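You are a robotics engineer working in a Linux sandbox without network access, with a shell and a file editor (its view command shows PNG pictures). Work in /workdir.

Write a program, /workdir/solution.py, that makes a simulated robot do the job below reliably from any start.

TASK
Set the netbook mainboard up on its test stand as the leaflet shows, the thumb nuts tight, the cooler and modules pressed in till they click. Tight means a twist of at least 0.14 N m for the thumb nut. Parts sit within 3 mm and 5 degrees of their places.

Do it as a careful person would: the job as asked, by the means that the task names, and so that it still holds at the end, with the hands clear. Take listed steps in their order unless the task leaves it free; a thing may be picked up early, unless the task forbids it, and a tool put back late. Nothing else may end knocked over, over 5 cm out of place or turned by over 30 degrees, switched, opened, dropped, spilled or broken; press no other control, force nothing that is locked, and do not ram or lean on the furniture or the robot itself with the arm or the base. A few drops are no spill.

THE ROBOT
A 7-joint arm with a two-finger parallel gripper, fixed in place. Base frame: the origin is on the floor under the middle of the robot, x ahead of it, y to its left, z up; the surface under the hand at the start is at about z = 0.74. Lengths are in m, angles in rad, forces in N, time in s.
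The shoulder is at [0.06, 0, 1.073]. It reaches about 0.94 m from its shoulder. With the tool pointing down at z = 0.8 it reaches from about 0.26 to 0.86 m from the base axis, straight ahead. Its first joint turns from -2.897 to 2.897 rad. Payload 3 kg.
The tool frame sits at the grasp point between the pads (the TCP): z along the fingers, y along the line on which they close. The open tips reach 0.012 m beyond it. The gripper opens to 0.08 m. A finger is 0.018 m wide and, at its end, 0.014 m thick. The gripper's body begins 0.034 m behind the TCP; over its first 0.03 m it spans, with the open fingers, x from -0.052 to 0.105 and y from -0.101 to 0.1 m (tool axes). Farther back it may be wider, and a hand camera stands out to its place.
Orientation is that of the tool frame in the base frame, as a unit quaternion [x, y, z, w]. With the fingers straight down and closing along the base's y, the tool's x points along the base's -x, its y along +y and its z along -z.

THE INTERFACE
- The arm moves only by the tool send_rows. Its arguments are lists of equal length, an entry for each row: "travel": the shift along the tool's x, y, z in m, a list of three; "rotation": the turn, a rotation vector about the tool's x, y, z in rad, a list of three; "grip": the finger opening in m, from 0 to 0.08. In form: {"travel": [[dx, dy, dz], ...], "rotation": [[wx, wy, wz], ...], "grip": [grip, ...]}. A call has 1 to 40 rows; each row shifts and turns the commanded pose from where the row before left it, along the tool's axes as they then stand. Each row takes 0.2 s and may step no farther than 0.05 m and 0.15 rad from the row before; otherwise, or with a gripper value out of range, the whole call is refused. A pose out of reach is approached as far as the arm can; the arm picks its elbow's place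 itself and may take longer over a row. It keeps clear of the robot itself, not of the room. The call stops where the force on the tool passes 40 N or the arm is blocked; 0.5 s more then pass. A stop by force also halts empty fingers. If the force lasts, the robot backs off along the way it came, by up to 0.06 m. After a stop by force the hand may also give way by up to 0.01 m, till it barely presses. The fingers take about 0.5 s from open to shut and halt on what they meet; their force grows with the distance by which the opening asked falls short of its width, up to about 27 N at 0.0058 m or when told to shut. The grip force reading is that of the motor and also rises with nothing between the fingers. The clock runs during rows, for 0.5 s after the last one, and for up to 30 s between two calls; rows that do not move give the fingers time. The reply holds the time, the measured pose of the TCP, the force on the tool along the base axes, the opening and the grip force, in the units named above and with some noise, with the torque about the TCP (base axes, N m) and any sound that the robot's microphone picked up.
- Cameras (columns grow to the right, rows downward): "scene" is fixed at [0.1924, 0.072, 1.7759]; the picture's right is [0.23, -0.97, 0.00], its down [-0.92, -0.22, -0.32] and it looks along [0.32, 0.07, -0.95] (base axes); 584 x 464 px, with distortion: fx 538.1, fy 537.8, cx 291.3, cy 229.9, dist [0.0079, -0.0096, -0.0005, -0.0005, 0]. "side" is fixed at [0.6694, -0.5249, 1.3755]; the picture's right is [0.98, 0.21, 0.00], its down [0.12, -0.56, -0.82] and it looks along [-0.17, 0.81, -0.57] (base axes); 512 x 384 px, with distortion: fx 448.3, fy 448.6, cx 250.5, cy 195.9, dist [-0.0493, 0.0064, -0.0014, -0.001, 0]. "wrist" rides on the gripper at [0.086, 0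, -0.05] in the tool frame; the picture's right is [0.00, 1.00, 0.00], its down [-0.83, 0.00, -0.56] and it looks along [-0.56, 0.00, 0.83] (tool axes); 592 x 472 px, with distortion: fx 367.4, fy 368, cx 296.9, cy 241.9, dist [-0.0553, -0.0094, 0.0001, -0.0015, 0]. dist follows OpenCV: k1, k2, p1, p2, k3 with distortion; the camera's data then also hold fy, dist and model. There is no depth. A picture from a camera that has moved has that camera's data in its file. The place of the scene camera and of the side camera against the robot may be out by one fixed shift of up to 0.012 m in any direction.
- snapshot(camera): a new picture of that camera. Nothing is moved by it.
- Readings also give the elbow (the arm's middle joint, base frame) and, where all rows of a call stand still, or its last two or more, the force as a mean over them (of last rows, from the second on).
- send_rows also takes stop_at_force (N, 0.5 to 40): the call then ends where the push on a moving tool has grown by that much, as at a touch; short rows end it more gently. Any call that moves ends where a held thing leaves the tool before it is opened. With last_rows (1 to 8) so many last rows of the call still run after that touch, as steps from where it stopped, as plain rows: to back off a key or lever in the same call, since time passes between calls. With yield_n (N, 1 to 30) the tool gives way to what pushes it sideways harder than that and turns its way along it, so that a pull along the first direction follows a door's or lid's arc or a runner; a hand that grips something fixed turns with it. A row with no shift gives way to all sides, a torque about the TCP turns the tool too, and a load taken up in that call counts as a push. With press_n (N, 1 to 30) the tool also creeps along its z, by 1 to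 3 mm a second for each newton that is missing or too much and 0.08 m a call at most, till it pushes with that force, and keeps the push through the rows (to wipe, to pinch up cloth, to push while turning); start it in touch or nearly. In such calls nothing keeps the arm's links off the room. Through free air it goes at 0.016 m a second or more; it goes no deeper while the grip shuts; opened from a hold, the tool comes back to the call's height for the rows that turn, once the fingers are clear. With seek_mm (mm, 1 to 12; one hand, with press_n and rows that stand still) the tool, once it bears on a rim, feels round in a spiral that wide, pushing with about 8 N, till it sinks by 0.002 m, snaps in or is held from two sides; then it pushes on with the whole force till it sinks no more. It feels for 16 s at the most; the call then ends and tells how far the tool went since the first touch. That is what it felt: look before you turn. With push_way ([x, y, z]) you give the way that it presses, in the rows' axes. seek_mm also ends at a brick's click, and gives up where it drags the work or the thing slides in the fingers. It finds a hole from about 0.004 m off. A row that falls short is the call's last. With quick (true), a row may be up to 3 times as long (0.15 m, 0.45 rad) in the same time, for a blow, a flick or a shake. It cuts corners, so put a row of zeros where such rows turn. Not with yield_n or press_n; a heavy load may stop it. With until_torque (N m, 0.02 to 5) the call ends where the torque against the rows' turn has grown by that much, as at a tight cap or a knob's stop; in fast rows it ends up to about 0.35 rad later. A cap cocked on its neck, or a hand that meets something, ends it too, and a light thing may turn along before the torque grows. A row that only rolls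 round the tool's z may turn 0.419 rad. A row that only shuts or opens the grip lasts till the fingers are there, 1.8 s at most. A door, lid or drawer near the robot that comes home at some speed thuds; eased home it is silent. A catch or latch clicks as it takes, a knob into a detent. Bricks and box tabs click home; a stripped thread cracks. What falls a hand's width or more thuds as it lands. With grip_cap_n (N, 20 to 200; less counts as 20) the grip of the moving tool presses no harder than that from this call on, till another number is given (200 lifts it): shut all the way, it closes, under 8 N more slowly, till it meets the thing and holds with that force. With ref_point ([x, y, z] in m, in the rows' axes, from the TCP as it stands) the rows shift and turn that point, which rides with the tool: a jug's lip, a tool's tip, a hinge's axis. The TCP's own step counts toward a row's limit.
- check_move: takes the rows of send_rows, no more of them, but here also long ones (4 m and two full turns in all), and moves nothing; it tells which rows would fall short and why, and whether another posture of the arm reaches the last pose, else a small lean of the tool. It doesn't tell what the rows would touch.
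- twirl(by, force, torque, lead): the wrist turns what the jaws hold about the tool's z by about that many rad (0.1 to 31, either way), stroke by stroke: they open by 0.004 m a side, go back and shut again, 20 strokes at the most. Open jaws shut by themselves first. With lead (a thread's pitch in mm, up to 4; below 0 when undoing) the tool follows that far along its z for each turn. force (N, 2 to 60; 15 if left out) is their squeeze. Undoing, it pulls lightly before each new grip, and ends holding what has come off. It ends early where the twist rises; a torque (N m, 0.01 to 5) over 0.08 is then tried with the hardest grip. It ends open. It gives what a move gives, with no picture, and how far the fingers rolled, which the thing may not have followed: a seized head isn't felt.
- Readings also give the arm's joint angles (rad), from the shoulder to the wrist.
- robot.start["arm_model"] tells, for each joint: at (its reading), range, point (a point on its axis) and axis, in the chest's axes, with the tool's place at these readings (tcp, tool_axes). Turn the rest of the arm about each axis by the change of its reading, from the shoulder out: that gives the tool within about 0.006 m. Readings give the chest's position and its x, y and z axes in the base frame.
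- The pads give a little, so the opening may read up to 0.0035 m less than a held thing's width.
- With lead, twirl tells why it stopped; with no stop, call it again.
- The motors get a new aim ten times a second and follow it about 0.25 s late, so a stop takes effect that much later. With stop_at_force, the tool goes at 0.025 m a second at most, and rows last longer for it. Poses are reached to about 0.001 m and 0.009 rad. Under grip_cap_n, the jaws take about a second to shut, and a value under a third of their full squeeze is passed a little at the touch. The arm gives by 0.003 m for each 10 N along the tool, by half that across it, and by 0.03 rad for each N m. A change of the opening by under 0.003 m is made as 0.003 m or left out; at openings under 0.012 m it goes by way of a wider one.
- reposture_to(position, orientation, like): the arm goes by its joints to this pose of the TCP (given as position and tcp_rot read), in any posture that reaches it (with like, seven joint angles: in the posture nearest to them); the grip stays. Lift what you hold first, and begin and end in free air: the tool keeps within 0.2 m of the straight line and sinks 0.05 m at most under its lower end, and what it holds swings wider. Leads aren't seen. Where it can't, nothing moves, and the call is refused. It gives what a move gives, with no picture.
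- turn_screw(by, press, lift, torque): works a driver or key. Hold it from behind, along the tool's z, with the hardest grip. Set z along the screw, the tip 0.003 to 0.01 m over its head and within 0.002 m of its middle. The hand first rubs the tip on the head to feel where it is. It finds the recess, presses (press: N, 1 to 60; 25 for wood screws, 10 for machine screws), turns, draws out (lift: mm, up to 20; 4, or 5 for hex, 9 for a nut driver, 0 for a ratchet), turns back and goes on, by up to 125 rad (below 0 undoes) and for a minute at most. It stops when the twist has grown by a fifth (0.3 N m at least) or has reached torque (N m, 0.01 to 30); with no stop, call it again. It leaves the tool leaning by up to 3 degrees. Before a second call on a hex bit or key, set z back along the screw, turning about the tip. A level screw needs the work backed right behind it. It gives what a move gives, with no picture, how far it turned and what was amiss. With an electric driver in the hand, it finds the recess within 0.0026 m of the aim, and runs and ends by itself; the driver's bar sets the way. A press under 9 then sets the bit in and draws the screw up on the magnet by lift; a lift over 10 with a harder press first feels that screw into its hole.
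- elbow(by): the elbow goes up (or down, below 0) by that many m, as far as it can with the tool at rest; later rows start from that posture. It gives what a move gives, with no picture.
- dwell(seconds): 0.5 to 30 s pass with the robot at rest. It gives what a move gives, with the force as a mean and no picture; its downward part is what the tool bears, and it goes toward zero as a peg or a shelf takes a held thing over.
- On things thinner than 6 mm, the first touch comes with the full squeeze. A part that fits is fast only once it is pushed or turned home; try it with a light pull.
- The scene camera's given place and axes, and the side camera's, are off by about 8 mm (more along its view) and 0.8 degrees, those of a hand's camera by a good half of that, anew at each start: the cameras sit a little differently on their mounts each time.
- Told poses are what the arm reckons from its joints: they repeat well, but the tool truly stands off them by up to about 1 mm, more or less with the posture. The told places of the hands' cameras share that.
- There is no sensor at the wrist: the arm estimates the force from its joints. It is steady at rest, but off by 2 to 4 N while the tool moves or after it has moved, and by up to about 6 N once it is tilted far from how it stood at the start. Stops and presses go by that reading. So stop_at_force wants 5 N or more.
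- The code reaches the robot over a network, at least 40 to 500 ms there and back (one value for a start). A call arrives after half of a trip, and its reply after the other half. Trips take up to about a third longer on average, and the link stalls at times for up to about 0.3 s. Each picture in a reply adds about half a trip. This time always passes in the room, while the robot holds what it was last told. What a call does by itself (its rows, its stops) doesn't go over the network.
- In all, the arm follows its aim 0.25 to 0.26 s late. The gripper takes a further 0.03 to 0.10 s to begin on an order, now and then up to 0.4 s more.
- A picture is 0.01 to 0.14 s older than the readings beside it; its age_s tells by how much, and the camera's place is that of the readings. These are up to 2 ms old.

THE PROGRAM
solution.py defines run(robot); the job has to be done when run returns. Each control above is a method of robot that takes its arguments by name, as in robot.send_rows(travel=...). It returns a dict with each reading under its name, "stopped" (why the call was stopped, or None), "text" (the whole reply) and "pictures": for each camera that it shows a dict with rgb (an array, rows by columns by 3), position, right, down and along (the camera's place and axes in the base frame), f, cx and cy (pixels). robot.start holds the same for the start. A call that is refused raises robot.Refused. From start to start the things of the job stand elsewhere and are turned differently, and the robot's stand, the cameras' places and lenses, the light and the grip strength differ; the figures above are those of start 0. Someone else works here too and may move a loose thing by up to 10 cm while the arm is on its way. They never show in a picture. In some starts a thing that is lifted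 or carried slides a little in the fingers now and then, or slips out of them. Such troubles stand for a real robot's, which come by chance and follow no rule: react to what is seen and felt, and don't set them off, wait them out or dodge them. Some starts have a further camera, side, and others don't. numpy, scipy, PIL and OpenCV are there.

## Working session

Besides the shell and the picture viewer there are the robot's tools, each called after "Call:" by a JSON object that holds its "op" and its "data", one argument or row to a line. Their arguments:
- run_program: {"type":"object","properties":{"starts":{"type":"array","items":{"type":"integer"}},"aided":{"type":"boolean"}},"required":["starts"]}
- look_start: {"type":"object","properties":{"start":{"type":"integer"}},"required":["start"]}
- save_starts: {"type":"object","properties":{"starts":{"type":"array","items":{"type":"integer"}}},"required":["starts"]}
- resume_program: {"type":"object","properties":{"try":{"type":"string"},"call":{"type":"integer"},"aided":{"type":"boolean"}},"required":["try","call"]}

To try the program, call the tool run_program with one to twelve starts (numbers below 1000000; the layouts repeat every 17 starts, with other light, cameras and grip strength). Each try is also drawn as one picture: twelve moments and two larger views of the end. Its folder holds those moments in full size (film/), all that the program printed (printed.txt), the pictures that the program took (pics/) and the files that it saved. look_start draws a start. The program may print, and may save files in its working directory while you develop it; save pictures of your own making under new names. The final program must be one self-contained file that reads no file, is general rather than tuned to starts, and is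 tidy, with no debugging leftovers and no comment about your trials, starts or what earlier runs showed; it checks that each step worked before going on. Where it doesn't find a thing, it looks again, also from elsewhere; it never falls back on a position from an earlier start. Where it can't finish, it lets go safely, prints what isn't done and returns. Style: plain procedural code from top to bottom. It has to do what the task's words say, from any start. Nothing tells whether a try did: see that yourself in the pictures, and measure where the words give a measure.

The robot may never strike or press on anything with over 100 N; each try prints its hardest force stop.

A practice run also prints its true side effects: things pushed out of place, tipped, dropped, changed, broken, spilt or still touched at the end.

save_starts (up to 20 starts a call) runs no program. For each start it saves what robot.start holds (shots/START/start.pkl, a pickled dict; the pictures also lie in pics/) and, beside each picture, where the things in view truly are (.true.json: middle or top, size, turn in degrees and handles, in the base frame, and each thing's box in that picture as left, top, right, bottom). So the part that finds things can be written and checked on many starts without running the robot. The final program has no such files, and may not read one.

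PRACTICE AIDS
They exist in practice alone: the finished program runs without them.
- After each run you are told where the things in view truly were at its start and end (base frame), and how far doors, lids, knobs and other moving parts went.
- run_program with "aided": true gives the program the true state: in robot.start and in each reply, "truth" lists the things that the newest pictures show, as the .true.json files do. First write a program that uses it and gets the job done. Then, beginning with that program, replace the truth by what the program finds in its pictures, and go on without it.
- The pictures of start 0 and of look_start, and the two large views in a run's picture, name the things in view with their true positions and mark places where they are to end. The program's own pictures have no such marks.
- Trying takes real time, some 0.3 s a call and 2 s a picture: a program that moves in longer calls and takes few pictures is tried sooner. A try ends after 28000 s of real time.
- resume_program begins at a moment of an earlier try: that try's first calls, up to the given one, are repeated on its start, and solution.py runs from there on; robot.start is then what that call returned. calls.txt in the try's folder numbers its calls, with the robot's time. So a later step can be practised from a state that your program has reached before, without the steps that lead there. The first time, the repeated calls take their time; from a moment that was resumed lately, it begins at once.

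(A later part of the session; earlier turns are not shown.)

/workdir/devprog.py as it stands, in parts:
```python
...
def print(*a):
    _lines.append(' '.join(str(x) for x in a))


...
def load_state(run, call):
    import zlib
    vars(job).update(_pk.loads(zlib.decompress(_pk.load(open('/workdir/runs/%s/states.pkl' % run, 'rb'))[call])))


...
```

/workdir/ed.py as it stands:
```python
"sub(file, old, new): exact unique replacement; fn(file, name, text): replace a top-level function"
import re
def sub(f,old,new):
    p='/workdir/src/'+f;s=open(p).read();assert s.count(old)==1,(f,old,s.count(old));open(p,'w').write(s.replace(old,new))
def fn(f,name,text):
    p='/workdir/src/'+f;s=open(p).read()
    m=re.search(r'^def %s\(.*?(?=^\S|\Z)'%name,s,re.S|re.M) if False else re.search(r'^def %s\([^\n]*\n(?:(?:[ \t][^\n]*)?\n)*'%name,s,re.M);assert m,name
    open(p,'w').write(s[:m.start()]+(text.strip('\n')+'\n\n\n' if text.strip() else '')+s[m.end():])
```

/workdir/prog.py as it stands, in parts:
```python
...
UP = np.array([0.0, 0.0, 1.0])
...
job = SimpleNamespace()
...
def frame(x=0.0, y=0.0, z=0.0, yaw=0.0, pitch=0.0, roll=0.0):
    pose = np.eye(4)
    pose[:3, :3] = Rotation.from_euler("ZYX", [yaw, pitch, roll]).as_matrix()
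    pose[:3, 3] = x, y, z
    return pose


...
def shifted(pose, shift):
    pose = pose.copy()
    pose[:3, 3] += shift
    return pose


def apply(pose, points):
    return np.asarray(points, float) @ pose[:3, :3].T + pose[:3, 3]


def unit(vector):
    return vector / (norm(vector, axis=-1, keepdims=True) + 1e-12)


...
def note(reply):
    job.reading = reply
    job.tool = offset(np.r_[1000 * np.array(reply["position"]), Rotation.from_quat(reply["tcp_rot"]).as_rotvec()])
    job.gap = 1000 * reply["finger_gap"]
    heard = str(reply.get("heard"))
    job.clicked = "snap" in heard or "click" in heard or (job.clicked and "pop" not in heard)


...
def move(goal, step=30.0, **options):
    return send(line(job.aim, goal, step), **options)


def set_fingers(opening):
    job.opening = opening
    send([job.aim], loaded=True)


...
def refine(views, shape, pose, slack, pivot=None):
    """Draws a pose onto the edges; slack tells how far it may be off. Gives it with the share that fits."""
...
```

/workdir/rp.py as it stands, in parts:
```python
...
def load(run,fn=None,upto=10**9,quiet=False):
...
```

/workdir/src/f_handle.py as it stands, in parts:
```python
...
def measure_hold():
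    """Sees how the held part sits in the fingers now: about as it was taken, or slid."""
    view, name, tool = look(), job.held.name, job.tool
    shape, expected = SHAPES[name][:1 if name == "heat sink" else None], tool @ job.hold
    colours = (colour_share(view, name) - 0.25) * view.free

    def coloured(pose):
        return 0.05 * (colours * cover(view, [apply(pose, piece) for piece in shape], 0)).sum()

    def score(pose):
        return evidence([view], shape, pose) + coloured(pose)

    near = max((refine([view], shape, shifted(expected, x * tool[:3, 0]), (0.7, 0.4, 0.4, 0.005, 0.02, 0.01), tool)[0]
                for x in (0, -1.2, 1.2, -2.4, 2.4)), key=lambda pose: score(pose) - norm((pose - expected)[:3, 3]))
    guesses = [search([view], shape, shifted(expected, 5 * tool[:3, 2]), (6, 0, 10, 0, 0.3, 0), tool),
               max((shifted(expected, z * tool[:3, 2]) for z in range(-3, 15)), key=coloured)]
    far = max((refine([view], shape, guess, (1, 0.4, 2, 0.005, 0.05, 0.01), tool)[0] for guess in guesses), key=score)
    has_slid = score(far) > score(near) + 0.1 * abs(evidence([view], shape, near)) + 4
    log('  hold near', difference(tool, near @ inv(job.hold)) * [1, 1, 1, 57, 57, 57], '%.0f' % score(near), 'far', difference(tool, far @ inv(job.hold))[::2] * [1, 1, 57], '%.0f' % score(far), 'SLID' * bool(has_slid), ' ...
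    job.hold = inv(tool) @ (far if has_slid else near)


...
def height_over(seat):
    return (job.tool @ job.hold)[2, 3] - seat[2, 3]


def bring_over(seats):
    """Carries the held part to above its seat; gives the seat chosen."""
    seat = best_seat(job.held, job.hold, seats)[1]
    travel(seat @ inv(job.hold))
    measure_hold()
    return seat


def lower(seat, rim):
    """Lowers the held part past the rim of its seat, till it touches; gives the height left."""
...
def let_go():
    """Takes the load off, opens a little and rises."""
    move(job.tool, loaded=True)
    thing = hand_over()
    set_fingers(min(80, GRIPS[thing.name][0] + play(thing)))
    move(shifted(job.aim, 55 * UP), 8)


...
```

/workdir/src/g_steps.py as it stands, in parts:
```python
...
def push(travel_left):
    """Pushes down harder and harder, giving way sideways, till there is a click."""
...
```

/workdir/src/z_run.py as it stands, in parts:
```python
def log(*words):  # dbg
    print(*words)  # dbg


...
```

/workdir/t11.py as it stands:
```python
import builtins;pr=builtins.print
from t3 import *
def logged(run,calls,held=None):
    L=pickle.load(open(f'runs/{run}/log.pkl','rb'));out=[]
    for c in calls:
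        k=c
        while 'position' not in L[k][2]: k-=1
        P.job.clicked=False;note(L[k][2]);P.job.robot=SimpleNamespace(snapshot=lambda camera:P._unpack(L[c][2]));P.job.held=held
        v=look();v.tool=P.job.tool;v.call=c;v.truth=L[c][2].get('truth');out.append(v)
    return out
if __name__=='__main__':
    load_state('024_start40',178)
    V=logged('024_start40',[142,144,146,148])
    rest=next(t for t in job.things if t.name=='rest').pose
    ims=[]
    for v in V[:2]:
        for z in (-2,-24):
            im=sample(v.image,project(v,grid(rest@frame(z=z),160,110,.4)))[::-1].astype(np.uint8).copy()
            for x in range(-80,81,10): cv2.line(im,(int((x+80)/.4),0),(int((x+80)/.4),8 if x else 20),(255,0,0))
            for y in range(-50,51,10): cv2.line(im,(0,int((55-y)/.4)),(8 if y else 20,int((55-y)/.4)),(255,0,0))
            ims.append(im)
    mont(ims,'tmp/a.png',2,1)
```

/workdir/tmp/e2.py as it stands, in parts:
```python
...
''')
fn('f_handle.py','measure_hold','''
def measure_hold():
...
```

View /workdir/tmp/a.png

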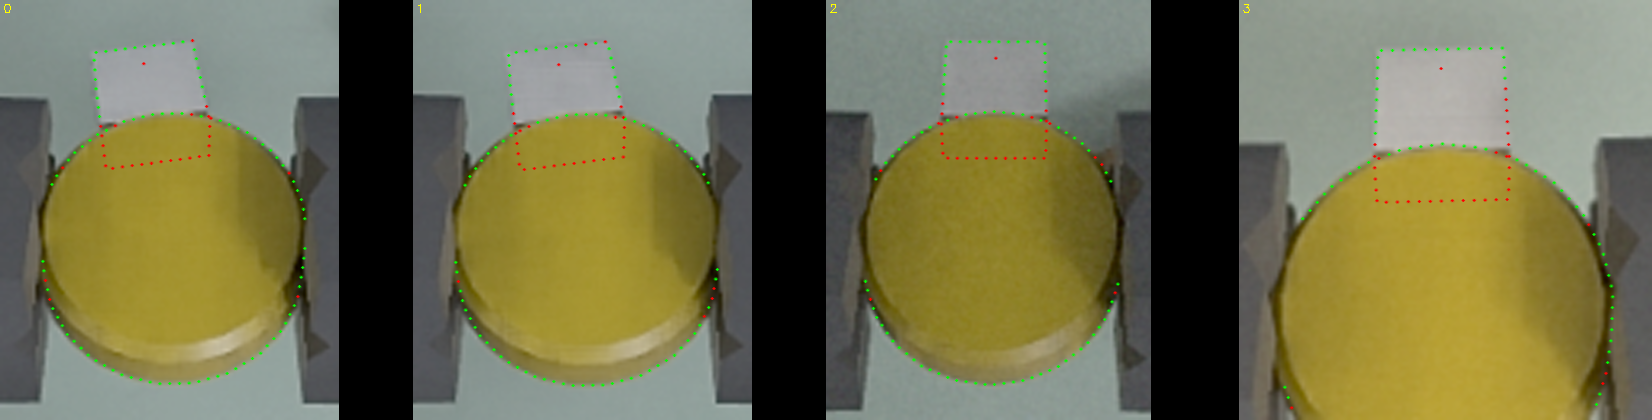

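```bash
cd /workdir && cat > t10.py <<'E'
from t11 import *
for run,c,e in (('025_start53',1367,1402),('025_start46',838,890),('025_start41',990,1030)):
    load_state(run,c);L=pickle.load(open(f'runs/{run}/log.pkl','rb'))
    seat=job.board@frame(-66,0,0,pi/2);last=None
    for k in range(c,min(e,len(L))):
        r=L[k][2]
        if 'position' in r: P.job.clicked=False;note(r)
        b=[t for t in r.get('truth',[]) if 'battery' in t['name']]
        if L[k][0]=='snapshot' or k%4==0:
            s=''
            if b:
                m=1000*np.array(b[0].get('middle',b[0].get('top')));s='bat in seat %s in tool %s'%(apply(inv(seat),m),apply(inv(job.tool),m))+str({k:v for k,v in b[0].items() if k in('size','turn','tilt','turn_deg','tilt_deg')})
            pr(run[-2:],k,L[k][0][:4],'tcp',apply(inv(seat),job.tool[:3,3]),s,job.reading['ft_force'])
E
python3 t10.py | cut -c1-220
```

```text
53 1367 snap tcp [   0.7 -126.7  106.8]  [-0.2, 0.0, -1.0]
53 1368 send tcp [ -71.7 -296.4   72.7]  [-2.2, 0.7, 0.9]
53 1369 snap tcp [ -71.7 -296.4   72.7]  [-2.2, 0.7, 0.9]
53 1372 snap tcp [ -67.9 -295.9    4.1]  [-1.1, -0.9, 0.9]
53 1376 snap tcp [-0.2 -0.7 71.9]  [-0.6, 1.1, -0.1]
53 1380 send tcp [-0.2 -2.2 28.9]  [-0.5, 1.4, 1.5]
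53 1384 send tcp [ 0.3 -1.2 26.7]  [-3.5, 2.0, 4.3]
53 1388 send tcp [ 0.8 -0.7 26. ]  [-3.1, 0.4, 10.3]
53 1392 send tcp [ 0.8 -0.7 26. ]  [-4.4, -1.3, 19.9]
53 1396 send tcp [ 0.5 -0.6 25.9]  [-3.3, -1.3, 28.4]
53 1399 snap tcp [ 0.5 -0.6 25.9]  [-4.7, -2.7, 32.6]
53 1400 send tcp [-0.2 -1.1 32.2]  [-0.2, 1.6, -0.5]
53 1401 snap tcp [-0.2 -1.1 32.2]  [-0.2, 1.6, -0.5]
46 838 snap tcp [  -0.7 -128.4   93. ]  [-0.7, -2.6, -1.4]
46 840 snap tcp [ -68.  -257.4   71.6]  [-1.6, 0.2, 1.0]
46 843 snap tcp [ -65.5 -258.3    4. ]  [-1.3, -0.7, 2.5]
46 844 send tcp [ -65.3 -257.5    4.2]  [-0.9, -0.9, 1.3]
46 847 snap tcp [-1.1  1.  70.5]  [-1.1, -1.9, -0.3]
46 848 send tcp [-0.7  0.4 36.2]  [-1.3, -1.1, 1.8]
46 852 send tcp [ 0.1  0.9 28.6]  [-1.6, -1.2, 1.6]
46 856 send tcp [ 0.   0.4 26.3]  [-2.3, -0.4, 4.8]
46 860 send tcp [-0.1  0.5 26.3]  [-4.1, -2.7, 13.6]
46 864 send tcp [-0.2  0.5 26.2]  [-5.2, -3.2, 22.4]
46 868 send tcp [-0.3  0.6 26.1]  [-3.1, -1.5, 29.0]
46 871 snap tcp [-0.3  0.7 26. ]  [-4.8, -2.7, 32.9]
46 872 send tcp [-0.8  1.2 25.1]  [-1.7, -0.5, -1.3]
46 876 send tcp [-0.3 -0.3 71.3]  [-0.7, -1.2, 1.0]
46 880 send tcp [ 1.3 -0.3 41.3]  [-1.0, -1.3, 5.4]
46 884 send tcp [ 1.4 -0.3 41. ]  [-1.7, -1.4, 12.4]
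46 888 send tcp [ 1.5 -1.1 89.1]  [-1.9, -0.9, -0.8]
46 889 snap tcp [ 1.5 -1.1 89.1]  [-1.9, -0.9, -0.8]
41 990 snap tcp [  -0.7 -127.2   91.4]  [1.4, 0.1, -1.5]
41 992 snap tcp [ -57.4 -244.5   71.6]  [0.6, 0.8, 1.3]
41 995 snap tcp [ -53.1 -244.5    4.4]  [0.5, 0.2, 0.3]
41 996 send tcp [ -53.3 -244.5    4.4]  [-0.1, 0.2, 0.5]
41 999 snap tcp [ 0.3 -0.2 69.1]  [2.2, -0.1, 0.0]
41 1000 send tcp [-0.7 -0.2 34.8]  [0.3, 0.6, 0.5]
41 1004 send tcp [-1.   0.6 28.3]  [0.9, -0.1, 0.9]
41 1008 send tcp [-0.4  0.6 23.6]  [0.7, 0.0, 1.5]
41 1012 send tcp [-0.3  0.3 22.5]  [-0.1, -0.2, 8.2]
41 1016 send tcp [-0.3  0.3 22.3]  [-3.0, -2.7, 16.4]
41 1020 send tcp [-1.   0.2 77.3]  [0.7, 0.5, -1.3]
41 1021 snap tcp [-1.   0.2 77.3]  [0.7, 0.5, -1.3]
```

```bash
cd /workdir && python3 - <<'E'
import glob,re
for f in sorted(glob.glob('runs/02[345]*/out.txt')):
    cur=None;o={}
    for l in open(f):
        m=re.match(r'([a-z ]+) t (\d+) call (\d+)',l)
        if m: cur=m[1]
        if cur in('spacer','nut','board',None):continue
        if 'hold near' in l and cur: o.setdefault(cur,[]).append('h'+re.sub(r'\s+',' ',l.split('near')[1].split(']')[0]).replace('[ ','[')+']')
        if 'lower err' in l: o.setdefault(cur,[]).append('E'+re.sub(r'\s+',' ',l.split('end')[1].split(']')[0])+']')
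        if l.startswith('  press'): o.setdefault(cur,[]).append('P'+l.split()[1]+('+' if 'True' in l else '-'))
    for k,v in o.items(): print(f[5:16],k[:6],' '.join(v)[:150])
E
```

```text
023_start19 heat s h [-0.8 0.1 0.5 -0.1 -0.6 0.1] E [0.1 0.5 1.5] P[0.3+
023_start19 fan h [-0.6 -0.1 0.3 0.1 0. 0.1] E [0.1 0.3 1.5] P[0.1+
023_start19 memory h [-0.1 -0.4 0.3 -0.3 -1.2 0. ] E [-0.4 0.4 0.9] P[-0.5+ h [0. -0.5 -0.5 -0.1 -0. -0.2] E [-0.1 0. 0.9] P[+
023_start19 drive  h [1.2 -0. -1.3 0.1 0.9 -0.2] E [-0.4 0.1 1.4] P[0.+
023_start19 radio  h [0.2 -0.4 -0.3 0.2 1.1 -0.2] E [-0. -0.3 6.6] P[- h [1.8 0.1 -0.6 0.1 2.5 -0.4] E [-0.2 -0.4 0.7] P[- h [0.9 0.2 -0.3 0.1 1.5 -0.5] E [-0.1 -0.9 0.4
023_start22 heat s h [-0.5 -0. 0.1 -0. -0.8 -0.3] E [0.7 0.5 1.3] P[0.8+
023_start22 fan h [0.1 0.3 -0. 0.1 -0.2 -0.1] E [0.1 0.7 3. ] P[0.3- h [-0. 0.2 -0.4 -0.1 2.9 0.2] E [-0.3 0.2 2. ] P[-0.7+
023_start22 memory h [-0.7 -0.1 0.7 -0.2 -1.7 -0.3] E [0.2 0.4 0.9] P[+ h [-0.2 0.1 -0.5 -0.7 0.2 0.3] E [0.2 0.2 1.2] P[-0.+
023_start22 drive  h [-0.7 -0.5 0.7 0. -1.5 0.1] E [0.7 0.8 0.3] P[+
023_start22 radio  h [-0.2 -0. -0.7 0. -0.4 -0.5] E [-0.7 -0.7 0.7] P[- h [-0.7 -0.3 0.2 -0. -1. 0.1] E [-0. 0.1 -1.6] P[- h [0.3 0. 0.2 0.1 0.3 -0.2] E [-0.7 -0.4 -1.5]
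024_start32 heat s h [-0.4 0.1 -0.1 -0.1 1. 0.6] E [ 0.1 -0.4 4.6] h [1.3 -0.2 -0.5 -0.1 0.5 -0.1] h [-0.1 0. -0. 0.1 0. -0.2] h [-0.2 -0. 0.1 -0. 0. 0. ] h [-0.3 -0. 0.
024_start32 fan h [0.1 0.3 -0.1 -0. -0.3 -0.2] E [-0.2 -0.1 2.1] P-1.3+
024_start32 memory h [0.3 -0.4 -0.9 0.3 0.1 -0.1] E [ 0.1 -0.1 1.4] P-1.2+ h [0.5 0. -0.9 -0. -0.9 -0.5] E [-0.1 0.3 4.9] h [0.8 -0.6 -0.2 0.2 -2.1 0.6] E [0. 0.2 4.8] h
024_start32 drive  h [0.5 0.1 -1.5 -0.2 -1. -0. ] E [ 0.7 -0. 1.1] P-1.3+
024_start32 radio  h [0.1 0.3 -0.5 0.3 0.3 0.1] E [0. 0.2 5.1] h [0.3 0.4 -0.2 0.7 0.8 -0.5] E [ 0.4 -0.1 1.5] P0.0+
024_start32 fault  h [-0.3 0.2 -0.4 0. 0.3 0. ] E [ 0.6 -0.2 3.8] h [-0.2 -0. 0.3 -0. 1.5 0.1] E [ 0.7 -0.2 -0.4] P-1.2+
024_start32 boot s h [0.1 -0.3 -1. 0.2 0. -0.1] E [0.1 0.3 6.1] h [0.2 -0. -0.6 -0. 0.3 0.1] E [ 0. 0.4 11.5] h [0.7 -0. -0.2 0. 1.1 -0.1] E [-0.3 0.2 12.3] h [0.1 -0. -
025_start41 heat s h [0. 0.4 -0.4 -0.4 -0.9 -0.1] E [0.1 0.1 2.4] P-1.4+
025_start41 fan h [0. -0.2 0.1 -0.2 -0.2 0. ] E [-0.3 0.1 1.9] P-1.4+
025_start41 memory h [0.5 -0.7 -0.3 0.1 -1.5 0. ] E [0.2 0.1 4.7] P-4.5+ h [0.9 -0.7 -0.2 0. -3.2 0. ] E [-0. 0.2 1. ] P-1.3+
025_start41 drive  h [-1.2 0. -0.2 -0.6 3.4 0.2] E [-0.1 0.6 0.9] P-0.8+
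025_start41 radio  h [-1. -0.2 0. 0. 2.8 -0.1] E [0.5 0.2 4.2] P-4.8+
025_start41 fault  h [-0.3 -0.3 -0.1 -0.2 -1.1 -0.2] E [ 0. -0.2 1.3] P-1.3+
025_start41 boot s h [0.5 -0.7 0.9 -0.3 -2.4 -0. ] E [-0. 0.4 9.6] P-11.2+
025_start41 clock  h [0.5 -0.7 -0. 0.1 1.3 -0. ] E [0.1 0.4 3.4] P-4.0+
025_start46 heat s h [-0.6 -0.5 0.5 -0.2 -0.9 0.5] E [0.5 0.5 1.1] P-1.1+
025_start46 fan h [-0.3 -0.5 0.1 -0.1 -0.1 -0.2] E [-0.3 0.6 4.3] P-3.4+
025_start46 memory h [0.2 -0.1 -0.3 0.2 -2.1 0.1] E [0.3 0.1 1.3] P-1.1+ h [0.7 -0.1 -0.9 0. -2.6 0.4] E [0.2 0.6 5.1] P-4.8+
025_start46 drive  h [0.5 -0.2 -0.8 -0.8 -1. 0.3] E [0.1 0.3 0.4] P-0.8+
025_start46 radio  h [-1.6 0.1 -0.1 -0.1 1.3 -0.1] E [ 0.1 -0. 4.2] P-4.4+
025_start46 fault  h [-0.2 -0.3 0.1 0. -1.8 -0. ] E [0.1 0.6 5.3] P-5.2+
025_start46 boot s h [0.8 0.1 0.2 -0.2 -3.4 -0. ] E [-0.4 0.4 9.4] P-10.3+
025_start46 clock  h [0.8 -0.1 0.2 -0. 0.7 0.1] E [ 0.3 -0.1 4.5] P-0.4- h [-0.6 0.2 -0.6 -0. 0.3 0. ] P-1.3+
025_start53 heat s h [0.8 0.4 -0.5 -0.3 -0.6 -0.1] h [0.8 -0.1 -0.4 -0. 1.1 -0.2] E [-0.2 -0.4 7. ] h [-0.6 -0. 0.8 0. -0. -0.1] E [0.2 0.1 6.5] h [-0.5 -0.2 0.2 -0.1 -0
025_start53 fan h [-0.2 0.8 -0.3 -0.1 -0.1 0.1] E [-0.1 0.1 3.7] P-2.7+
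025_start53 memory h [0.2 -0.4 -0.4 0.6 -1.5 -0.1] E [ 0.4 -0.4 1.7] P-1.4+ h [0.1 -0.2 -0.5 0.4 -2.1 0.2] E [0.3 0.1 1.1] P-1.0+
025_start53 drive  h [-0.1 0.6 -0.6 0.2 -1. 0. ] E [0.5 0.2 0.7] P-1.2+
025_start53 radio  h [0.3 0.2 0.1 0. 2. -0.1] E [ 0.1 -0. 0.8] P0.0+
025_start53 fault  h [0.1 0.5 -0.2 -0.4 -1.3 0. ] E [-0.2 0.2 5. ] P-5.0+
025_start53 boot s h [-1.1 -0.6 -0.8 0.3 3.7 -0. ] E [ 0.3 -0.1 11.1] h [0.3 0.2 0.7 -0. -2.3 0. ] E [ 0.4 0.4 10. ] P-6.4- h [-0.1 0. 0. -0.1 -0.9 0.1] P-5.8+
025_start53 clock  h [-1. -0.1 0.6 0. -4.6 -0.4] E [-0. 0.7 4.9] P-0.9- h [0.3 0.2 -0.2 -0. -0.3 -0. ] h [0.3 -0.3 0. -0. -0.2 0.1] E [0.7 0.6 5.7] h [0.1 0.3 0. -0. -0.
```

```bash
cd /workdir && python3 - <<'E'
import pickle,re,numpy as np
for run in ('025_start41','025_start46','025_start53'):
    L=pickle.load(open(f'runs/{run}/log.pkl','rb'));T=open(f'runs/{run}/out.txt').read().split('\n')
    st=[(m[1],int(m[3])) for l in T for m in [re.match(r'([a-z ]+) t (\d+) call (\d+)',l)] if m]+[('end',len(L))]
    for (n,a),(_,b) in zip(st,st[1:]):
        if n in('spacer','nut','board') or (n=='heat sink' and '53' in run) or a>1400:continue
        o=[];on=False
        for k in range(a,b):
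            r=L[k][2]
            if L[k][0]=='send_rows' and L[k][1]['grip'][0]==0 and r['finger_gap']>.01:
                if not on: z0=r['position'][2];on=True;o.append('|')
                o.append('%.1f:%.0f'%((r['position'][2]-z0)*1e3,r['ft_force'][2])+('*' if r.get('heard') else ''))
            else: on=False
        print(run[-2:],n[:6],' '.join(o)[:230])
E
```

```text
41 heat s | 0.0:1 0.0:3 -0.1:5 -0.2:7 -0.2:9 -0.3:10 -0.4:14 -0.4:16 -1.4:16* -1.4:1
41 fan | 0.0:2 -0.1:3 -0.2:6 -0.3:10 -0.3:11 -0.4:13 -0.4:15 -0.4:16 -0.4:17 -0.5:19 -1.4:22* -1.4:1
41 memory | 0.0:1 0.0:3 -0.2:5 -0.3:7 -4.5:2* -4.6:1
41 memory | 0.0:5 0.0:8 -0.1:11 -0.1:13 -0.1:15 -0.1:17 -0.1:18 -0.2:19 -0.2:23 -0.3:25 -1.3:24* -1.3:6
41 drive  | 0.0:7 -0.1:8 -0.3:10 -0.8:11* -0.8:4
41 radio  | 0.0:1 0.1:4 0.1:6 0.0:9 0.0:12 0.0:13 0.0:15 -0.1:5 -4.8:12* -4.8:1
41 fault  | 0.0:2 -0.1:4 -1.3:10* -1.4:4
41 boot s | 0.0:1 -0.2:3 -1.7:4 -2.1:5 -3.1:7 -3.4:8 -5.1:6 -5.4:8 -5.5:8 -5.9:10 -6.3:12 -6.6:13 -7.0:15 -7.3:16 -11.2:12* -11.2:3
41 clock  | 0.0:1 -0.8:1 -1.8:2 -2.8:3 -2.8:4 -2.9:8 -2.9:8 -2.9:10 -3.0:12 -3.0:14 -3.1:16 -4.0:19* -4.0:1
46 heat s | 0.0:0 -0.1:2 -0.1:4 -0.2:6 -0.2:8 -0.3:10 -0.3:13 -0.3:15 -0.3:16 -0.4:18 -0.4:20 -1.1:22* -1.1:0
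46 fan | 0.0:1 0.0:3 -0.3:5 -2.1:3 -2.1:5 -2.2:7 -2.2:10 -2.3:12 -2.3:13 -2.3:15 -2.3:16 -2.4:17 -3.4:20* -3.4:1
46 memory | 0.0:7 0.0:8 0.0:9 0.0:11 0.0:13 -0.1:15 -0.1:18 -0.1:19 -0.2:20 -0.2:22 -1.1:22* -1.1:7
46 memory | 0.0:1 -1.0:2 -1.7:2 -3.6:2 -3.7:4 -3.7:5 -3.7:7 -3.8:10 -3.8:12 -3.8:14 -3.8:15 -3.8:17 -3.9:19 -3.9:22 -4.0:24 -4.8:24* -4.8:3
46 drive  | 0.0:6 -0.1:7 -0.3:9 -0.8:8* -0.8:3
46 radio  | 0.0:1 0.0:3 0.0:5 -0.1:9 -4.4:5* -4.5:2
46 fault  | 0.0:2 0.0:4 -0.1:6 -3.6:2 -3.9:4 -4.0:6 -4.0:7 -4.2:11 -5.2:12* -5.2:4
46 boot s | 0.0:1 0.0:4 -0.1:6 -0.1:8 -0.1:11 -0.1:12 -0.1:14 -0.1:15 -0.1:17 -0.1:20 -0.1:22 -0.1:23 -8.3:10 -10.3:9* -10.4:2
46 clock  | 0.0:0 0.0:3 -0.1:5 -0.1:7 -0.1:10 -0.1:12 -0.1:14 -0.1:15 -0.2:16 -0.2:20 -0.2:22 -0.2:23 -0.2:25 -0.3:26 -0.3:29 -0.4:30 -0.4:33 | 0.0:-1
53 fan | 0.0:0 -0.8:2 -1.7:2 -1.8:6 -1.8:8 -1.8:10 -1.9:11 -1.9:13 -1.9:15 -2.0:19 -2.0:20 -2.0:22 -2.7:22* -2.7:2
53 memory | 0.0:-0 0.0:2 0.0:4 -0.1:7 -0.1:10 -0.1:12 -0.1:14 -0.2:16 -0.2:16 -0.2:20 -0.3:23 -1.4:24* -1.4:2
53 memory | 0.0:2 0.0:4 -0.1:6 -0.1:9 -0.1:11 -0.2:13 -0.2:15 -0.2:17 -0.2:18 -0.3:22 -0.3:24 -1.0:24* -1.0:1
53 drive  | 0.0:5 -0.1:6 -0.2:8 -1.2:8* -1.2:0
53 radio  | 0.0:6* 0.0:4
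53 fault  | 0.0:1 0.0:4 0.0:5 -0.1:9 -0.2:11 -0.2:13 -5.0:6* -5.0:3
53 boot s | 0.0:2 -0.1:4 -1.5:4 -2.2:6 -2.9:8 -3.1:9 -3.5:9 -4.5:9 -4.5:12 -4.7:14 -5.0:16 -5.3:18 -5.5:19 -5.7:21 -6.0:22 -6.1:24 -6.4:26 -6.5:28 -6.3:29 -6.4:31 -6.4:33 | 0.0:3
53 clock  | 0.0:1 -0.1:4 -0.2:6 -0.3:8 -0.8:10 -0.8:10 -0.8:14 -0.8:16 -0.8:18 -0.8:20 -0.8:22 -0.8:25 -0.8:27 -0.9:28 -0.9:31 -0.9:33 | 0.0:-0 | 0.0:1 -2.6:0 -3.5:1 -4.4:1 -6.4:1 -7.1:1 -1.8:-0 | 0.0:-0 -1.6:0 -3.9:0 -4.9:0 -6.5:-0 -8.5:1 
```

```bash
cd /workdir && cat > tmp/e1.py <<'E'
import sys; sys.path.insert(0,'/workdir')
from ed import *
sub('f_handle.py','''    near = max((refine([view], shape, shifted(expected, x * tool[:3, 0]), (0.7, 0.4, 0.4, 0.005, 0.02, 0.01), tool)[0]
                for x in (0, -1.2, 1.2, -2.4, 2.4)), key=lambda pose: score(pose) - norm((pose - expected)[:3, 3]))
''','''    # The battery is a disc, which can roll between the pads.
    rolls = (0, -0.1, 0.1, -0.2, 0.2) if name == "clock battery" else (0,)
    guesses = [tool @ frame(x, 0, 4, roll=roll) @ frame(z=-4) @ job.hold for x in (0, -1.2, 1.2, -2.4, 2.4) for roll in rolls]
    slack = (0.7, 0.4, 0.4, 0.005 + max(rolls) / 5, 0.02, 0.01)
    near = max((refine([view], shape, guess, slack, tool)[0] for guess in guesses),
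               key=lambda pose: score(pose) - norm((pose - expected)[:3, 3]))
''')
fn('g_steps.py','plug_in','''
def wiggle(seat, depth):
    """Rubs the held part round on the rim of its socket under a light load, till it has sunk to this height."""
    middle, steps = job.tool, 0
    while steps < 22 and height_over(seat) > depth and not job.clicked:
        steps += 1
        radius, angle = 0.3 + 0.07 * steps, 1.3 * steps
        move(shifted(middle, [radius * np.cos(angle), radius * np.sin(angle), (job.tool - middle)[2, 3] - 1.4]), loaded=True)
    if steps: log('  wiggle', steps, (job.tool - middle)[:3, 3], job.reading["ft_force"])  # dbg
    if steps:
        move(job.tool, loaded=True)


def plug_in(seat, rim):
    """Pushes a part into its socket; tells whether it went in."""
    for shift in (0, 1.5, -1.5):
        # The fingers centre the part one way; across that, other places are tried where it meets the rim.
        if lower(shifted(seat, shift * unit(job.tool[:3, 0] * [1, 1, 0])), rim) < rim + 1.5:
            wiggle(seat, rim - 2.5)
        if height_over(seat) < rim - 1:
            set_fingers(0)
            push(height_over(seat) + 3)
            log('  height %.1f' % height_over(seat))  # dbg
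            if job.clicked or height_over(seat) < rim - 2.5:
                let_go()
                return True
        move(shifted(job.tool, (rim + 5 - height_over(seat)) * UP), 3)
        bring_over([seat])
    return False
''')
E
python3 tmp/e1.py && ./build
```

```text
(no output)
```

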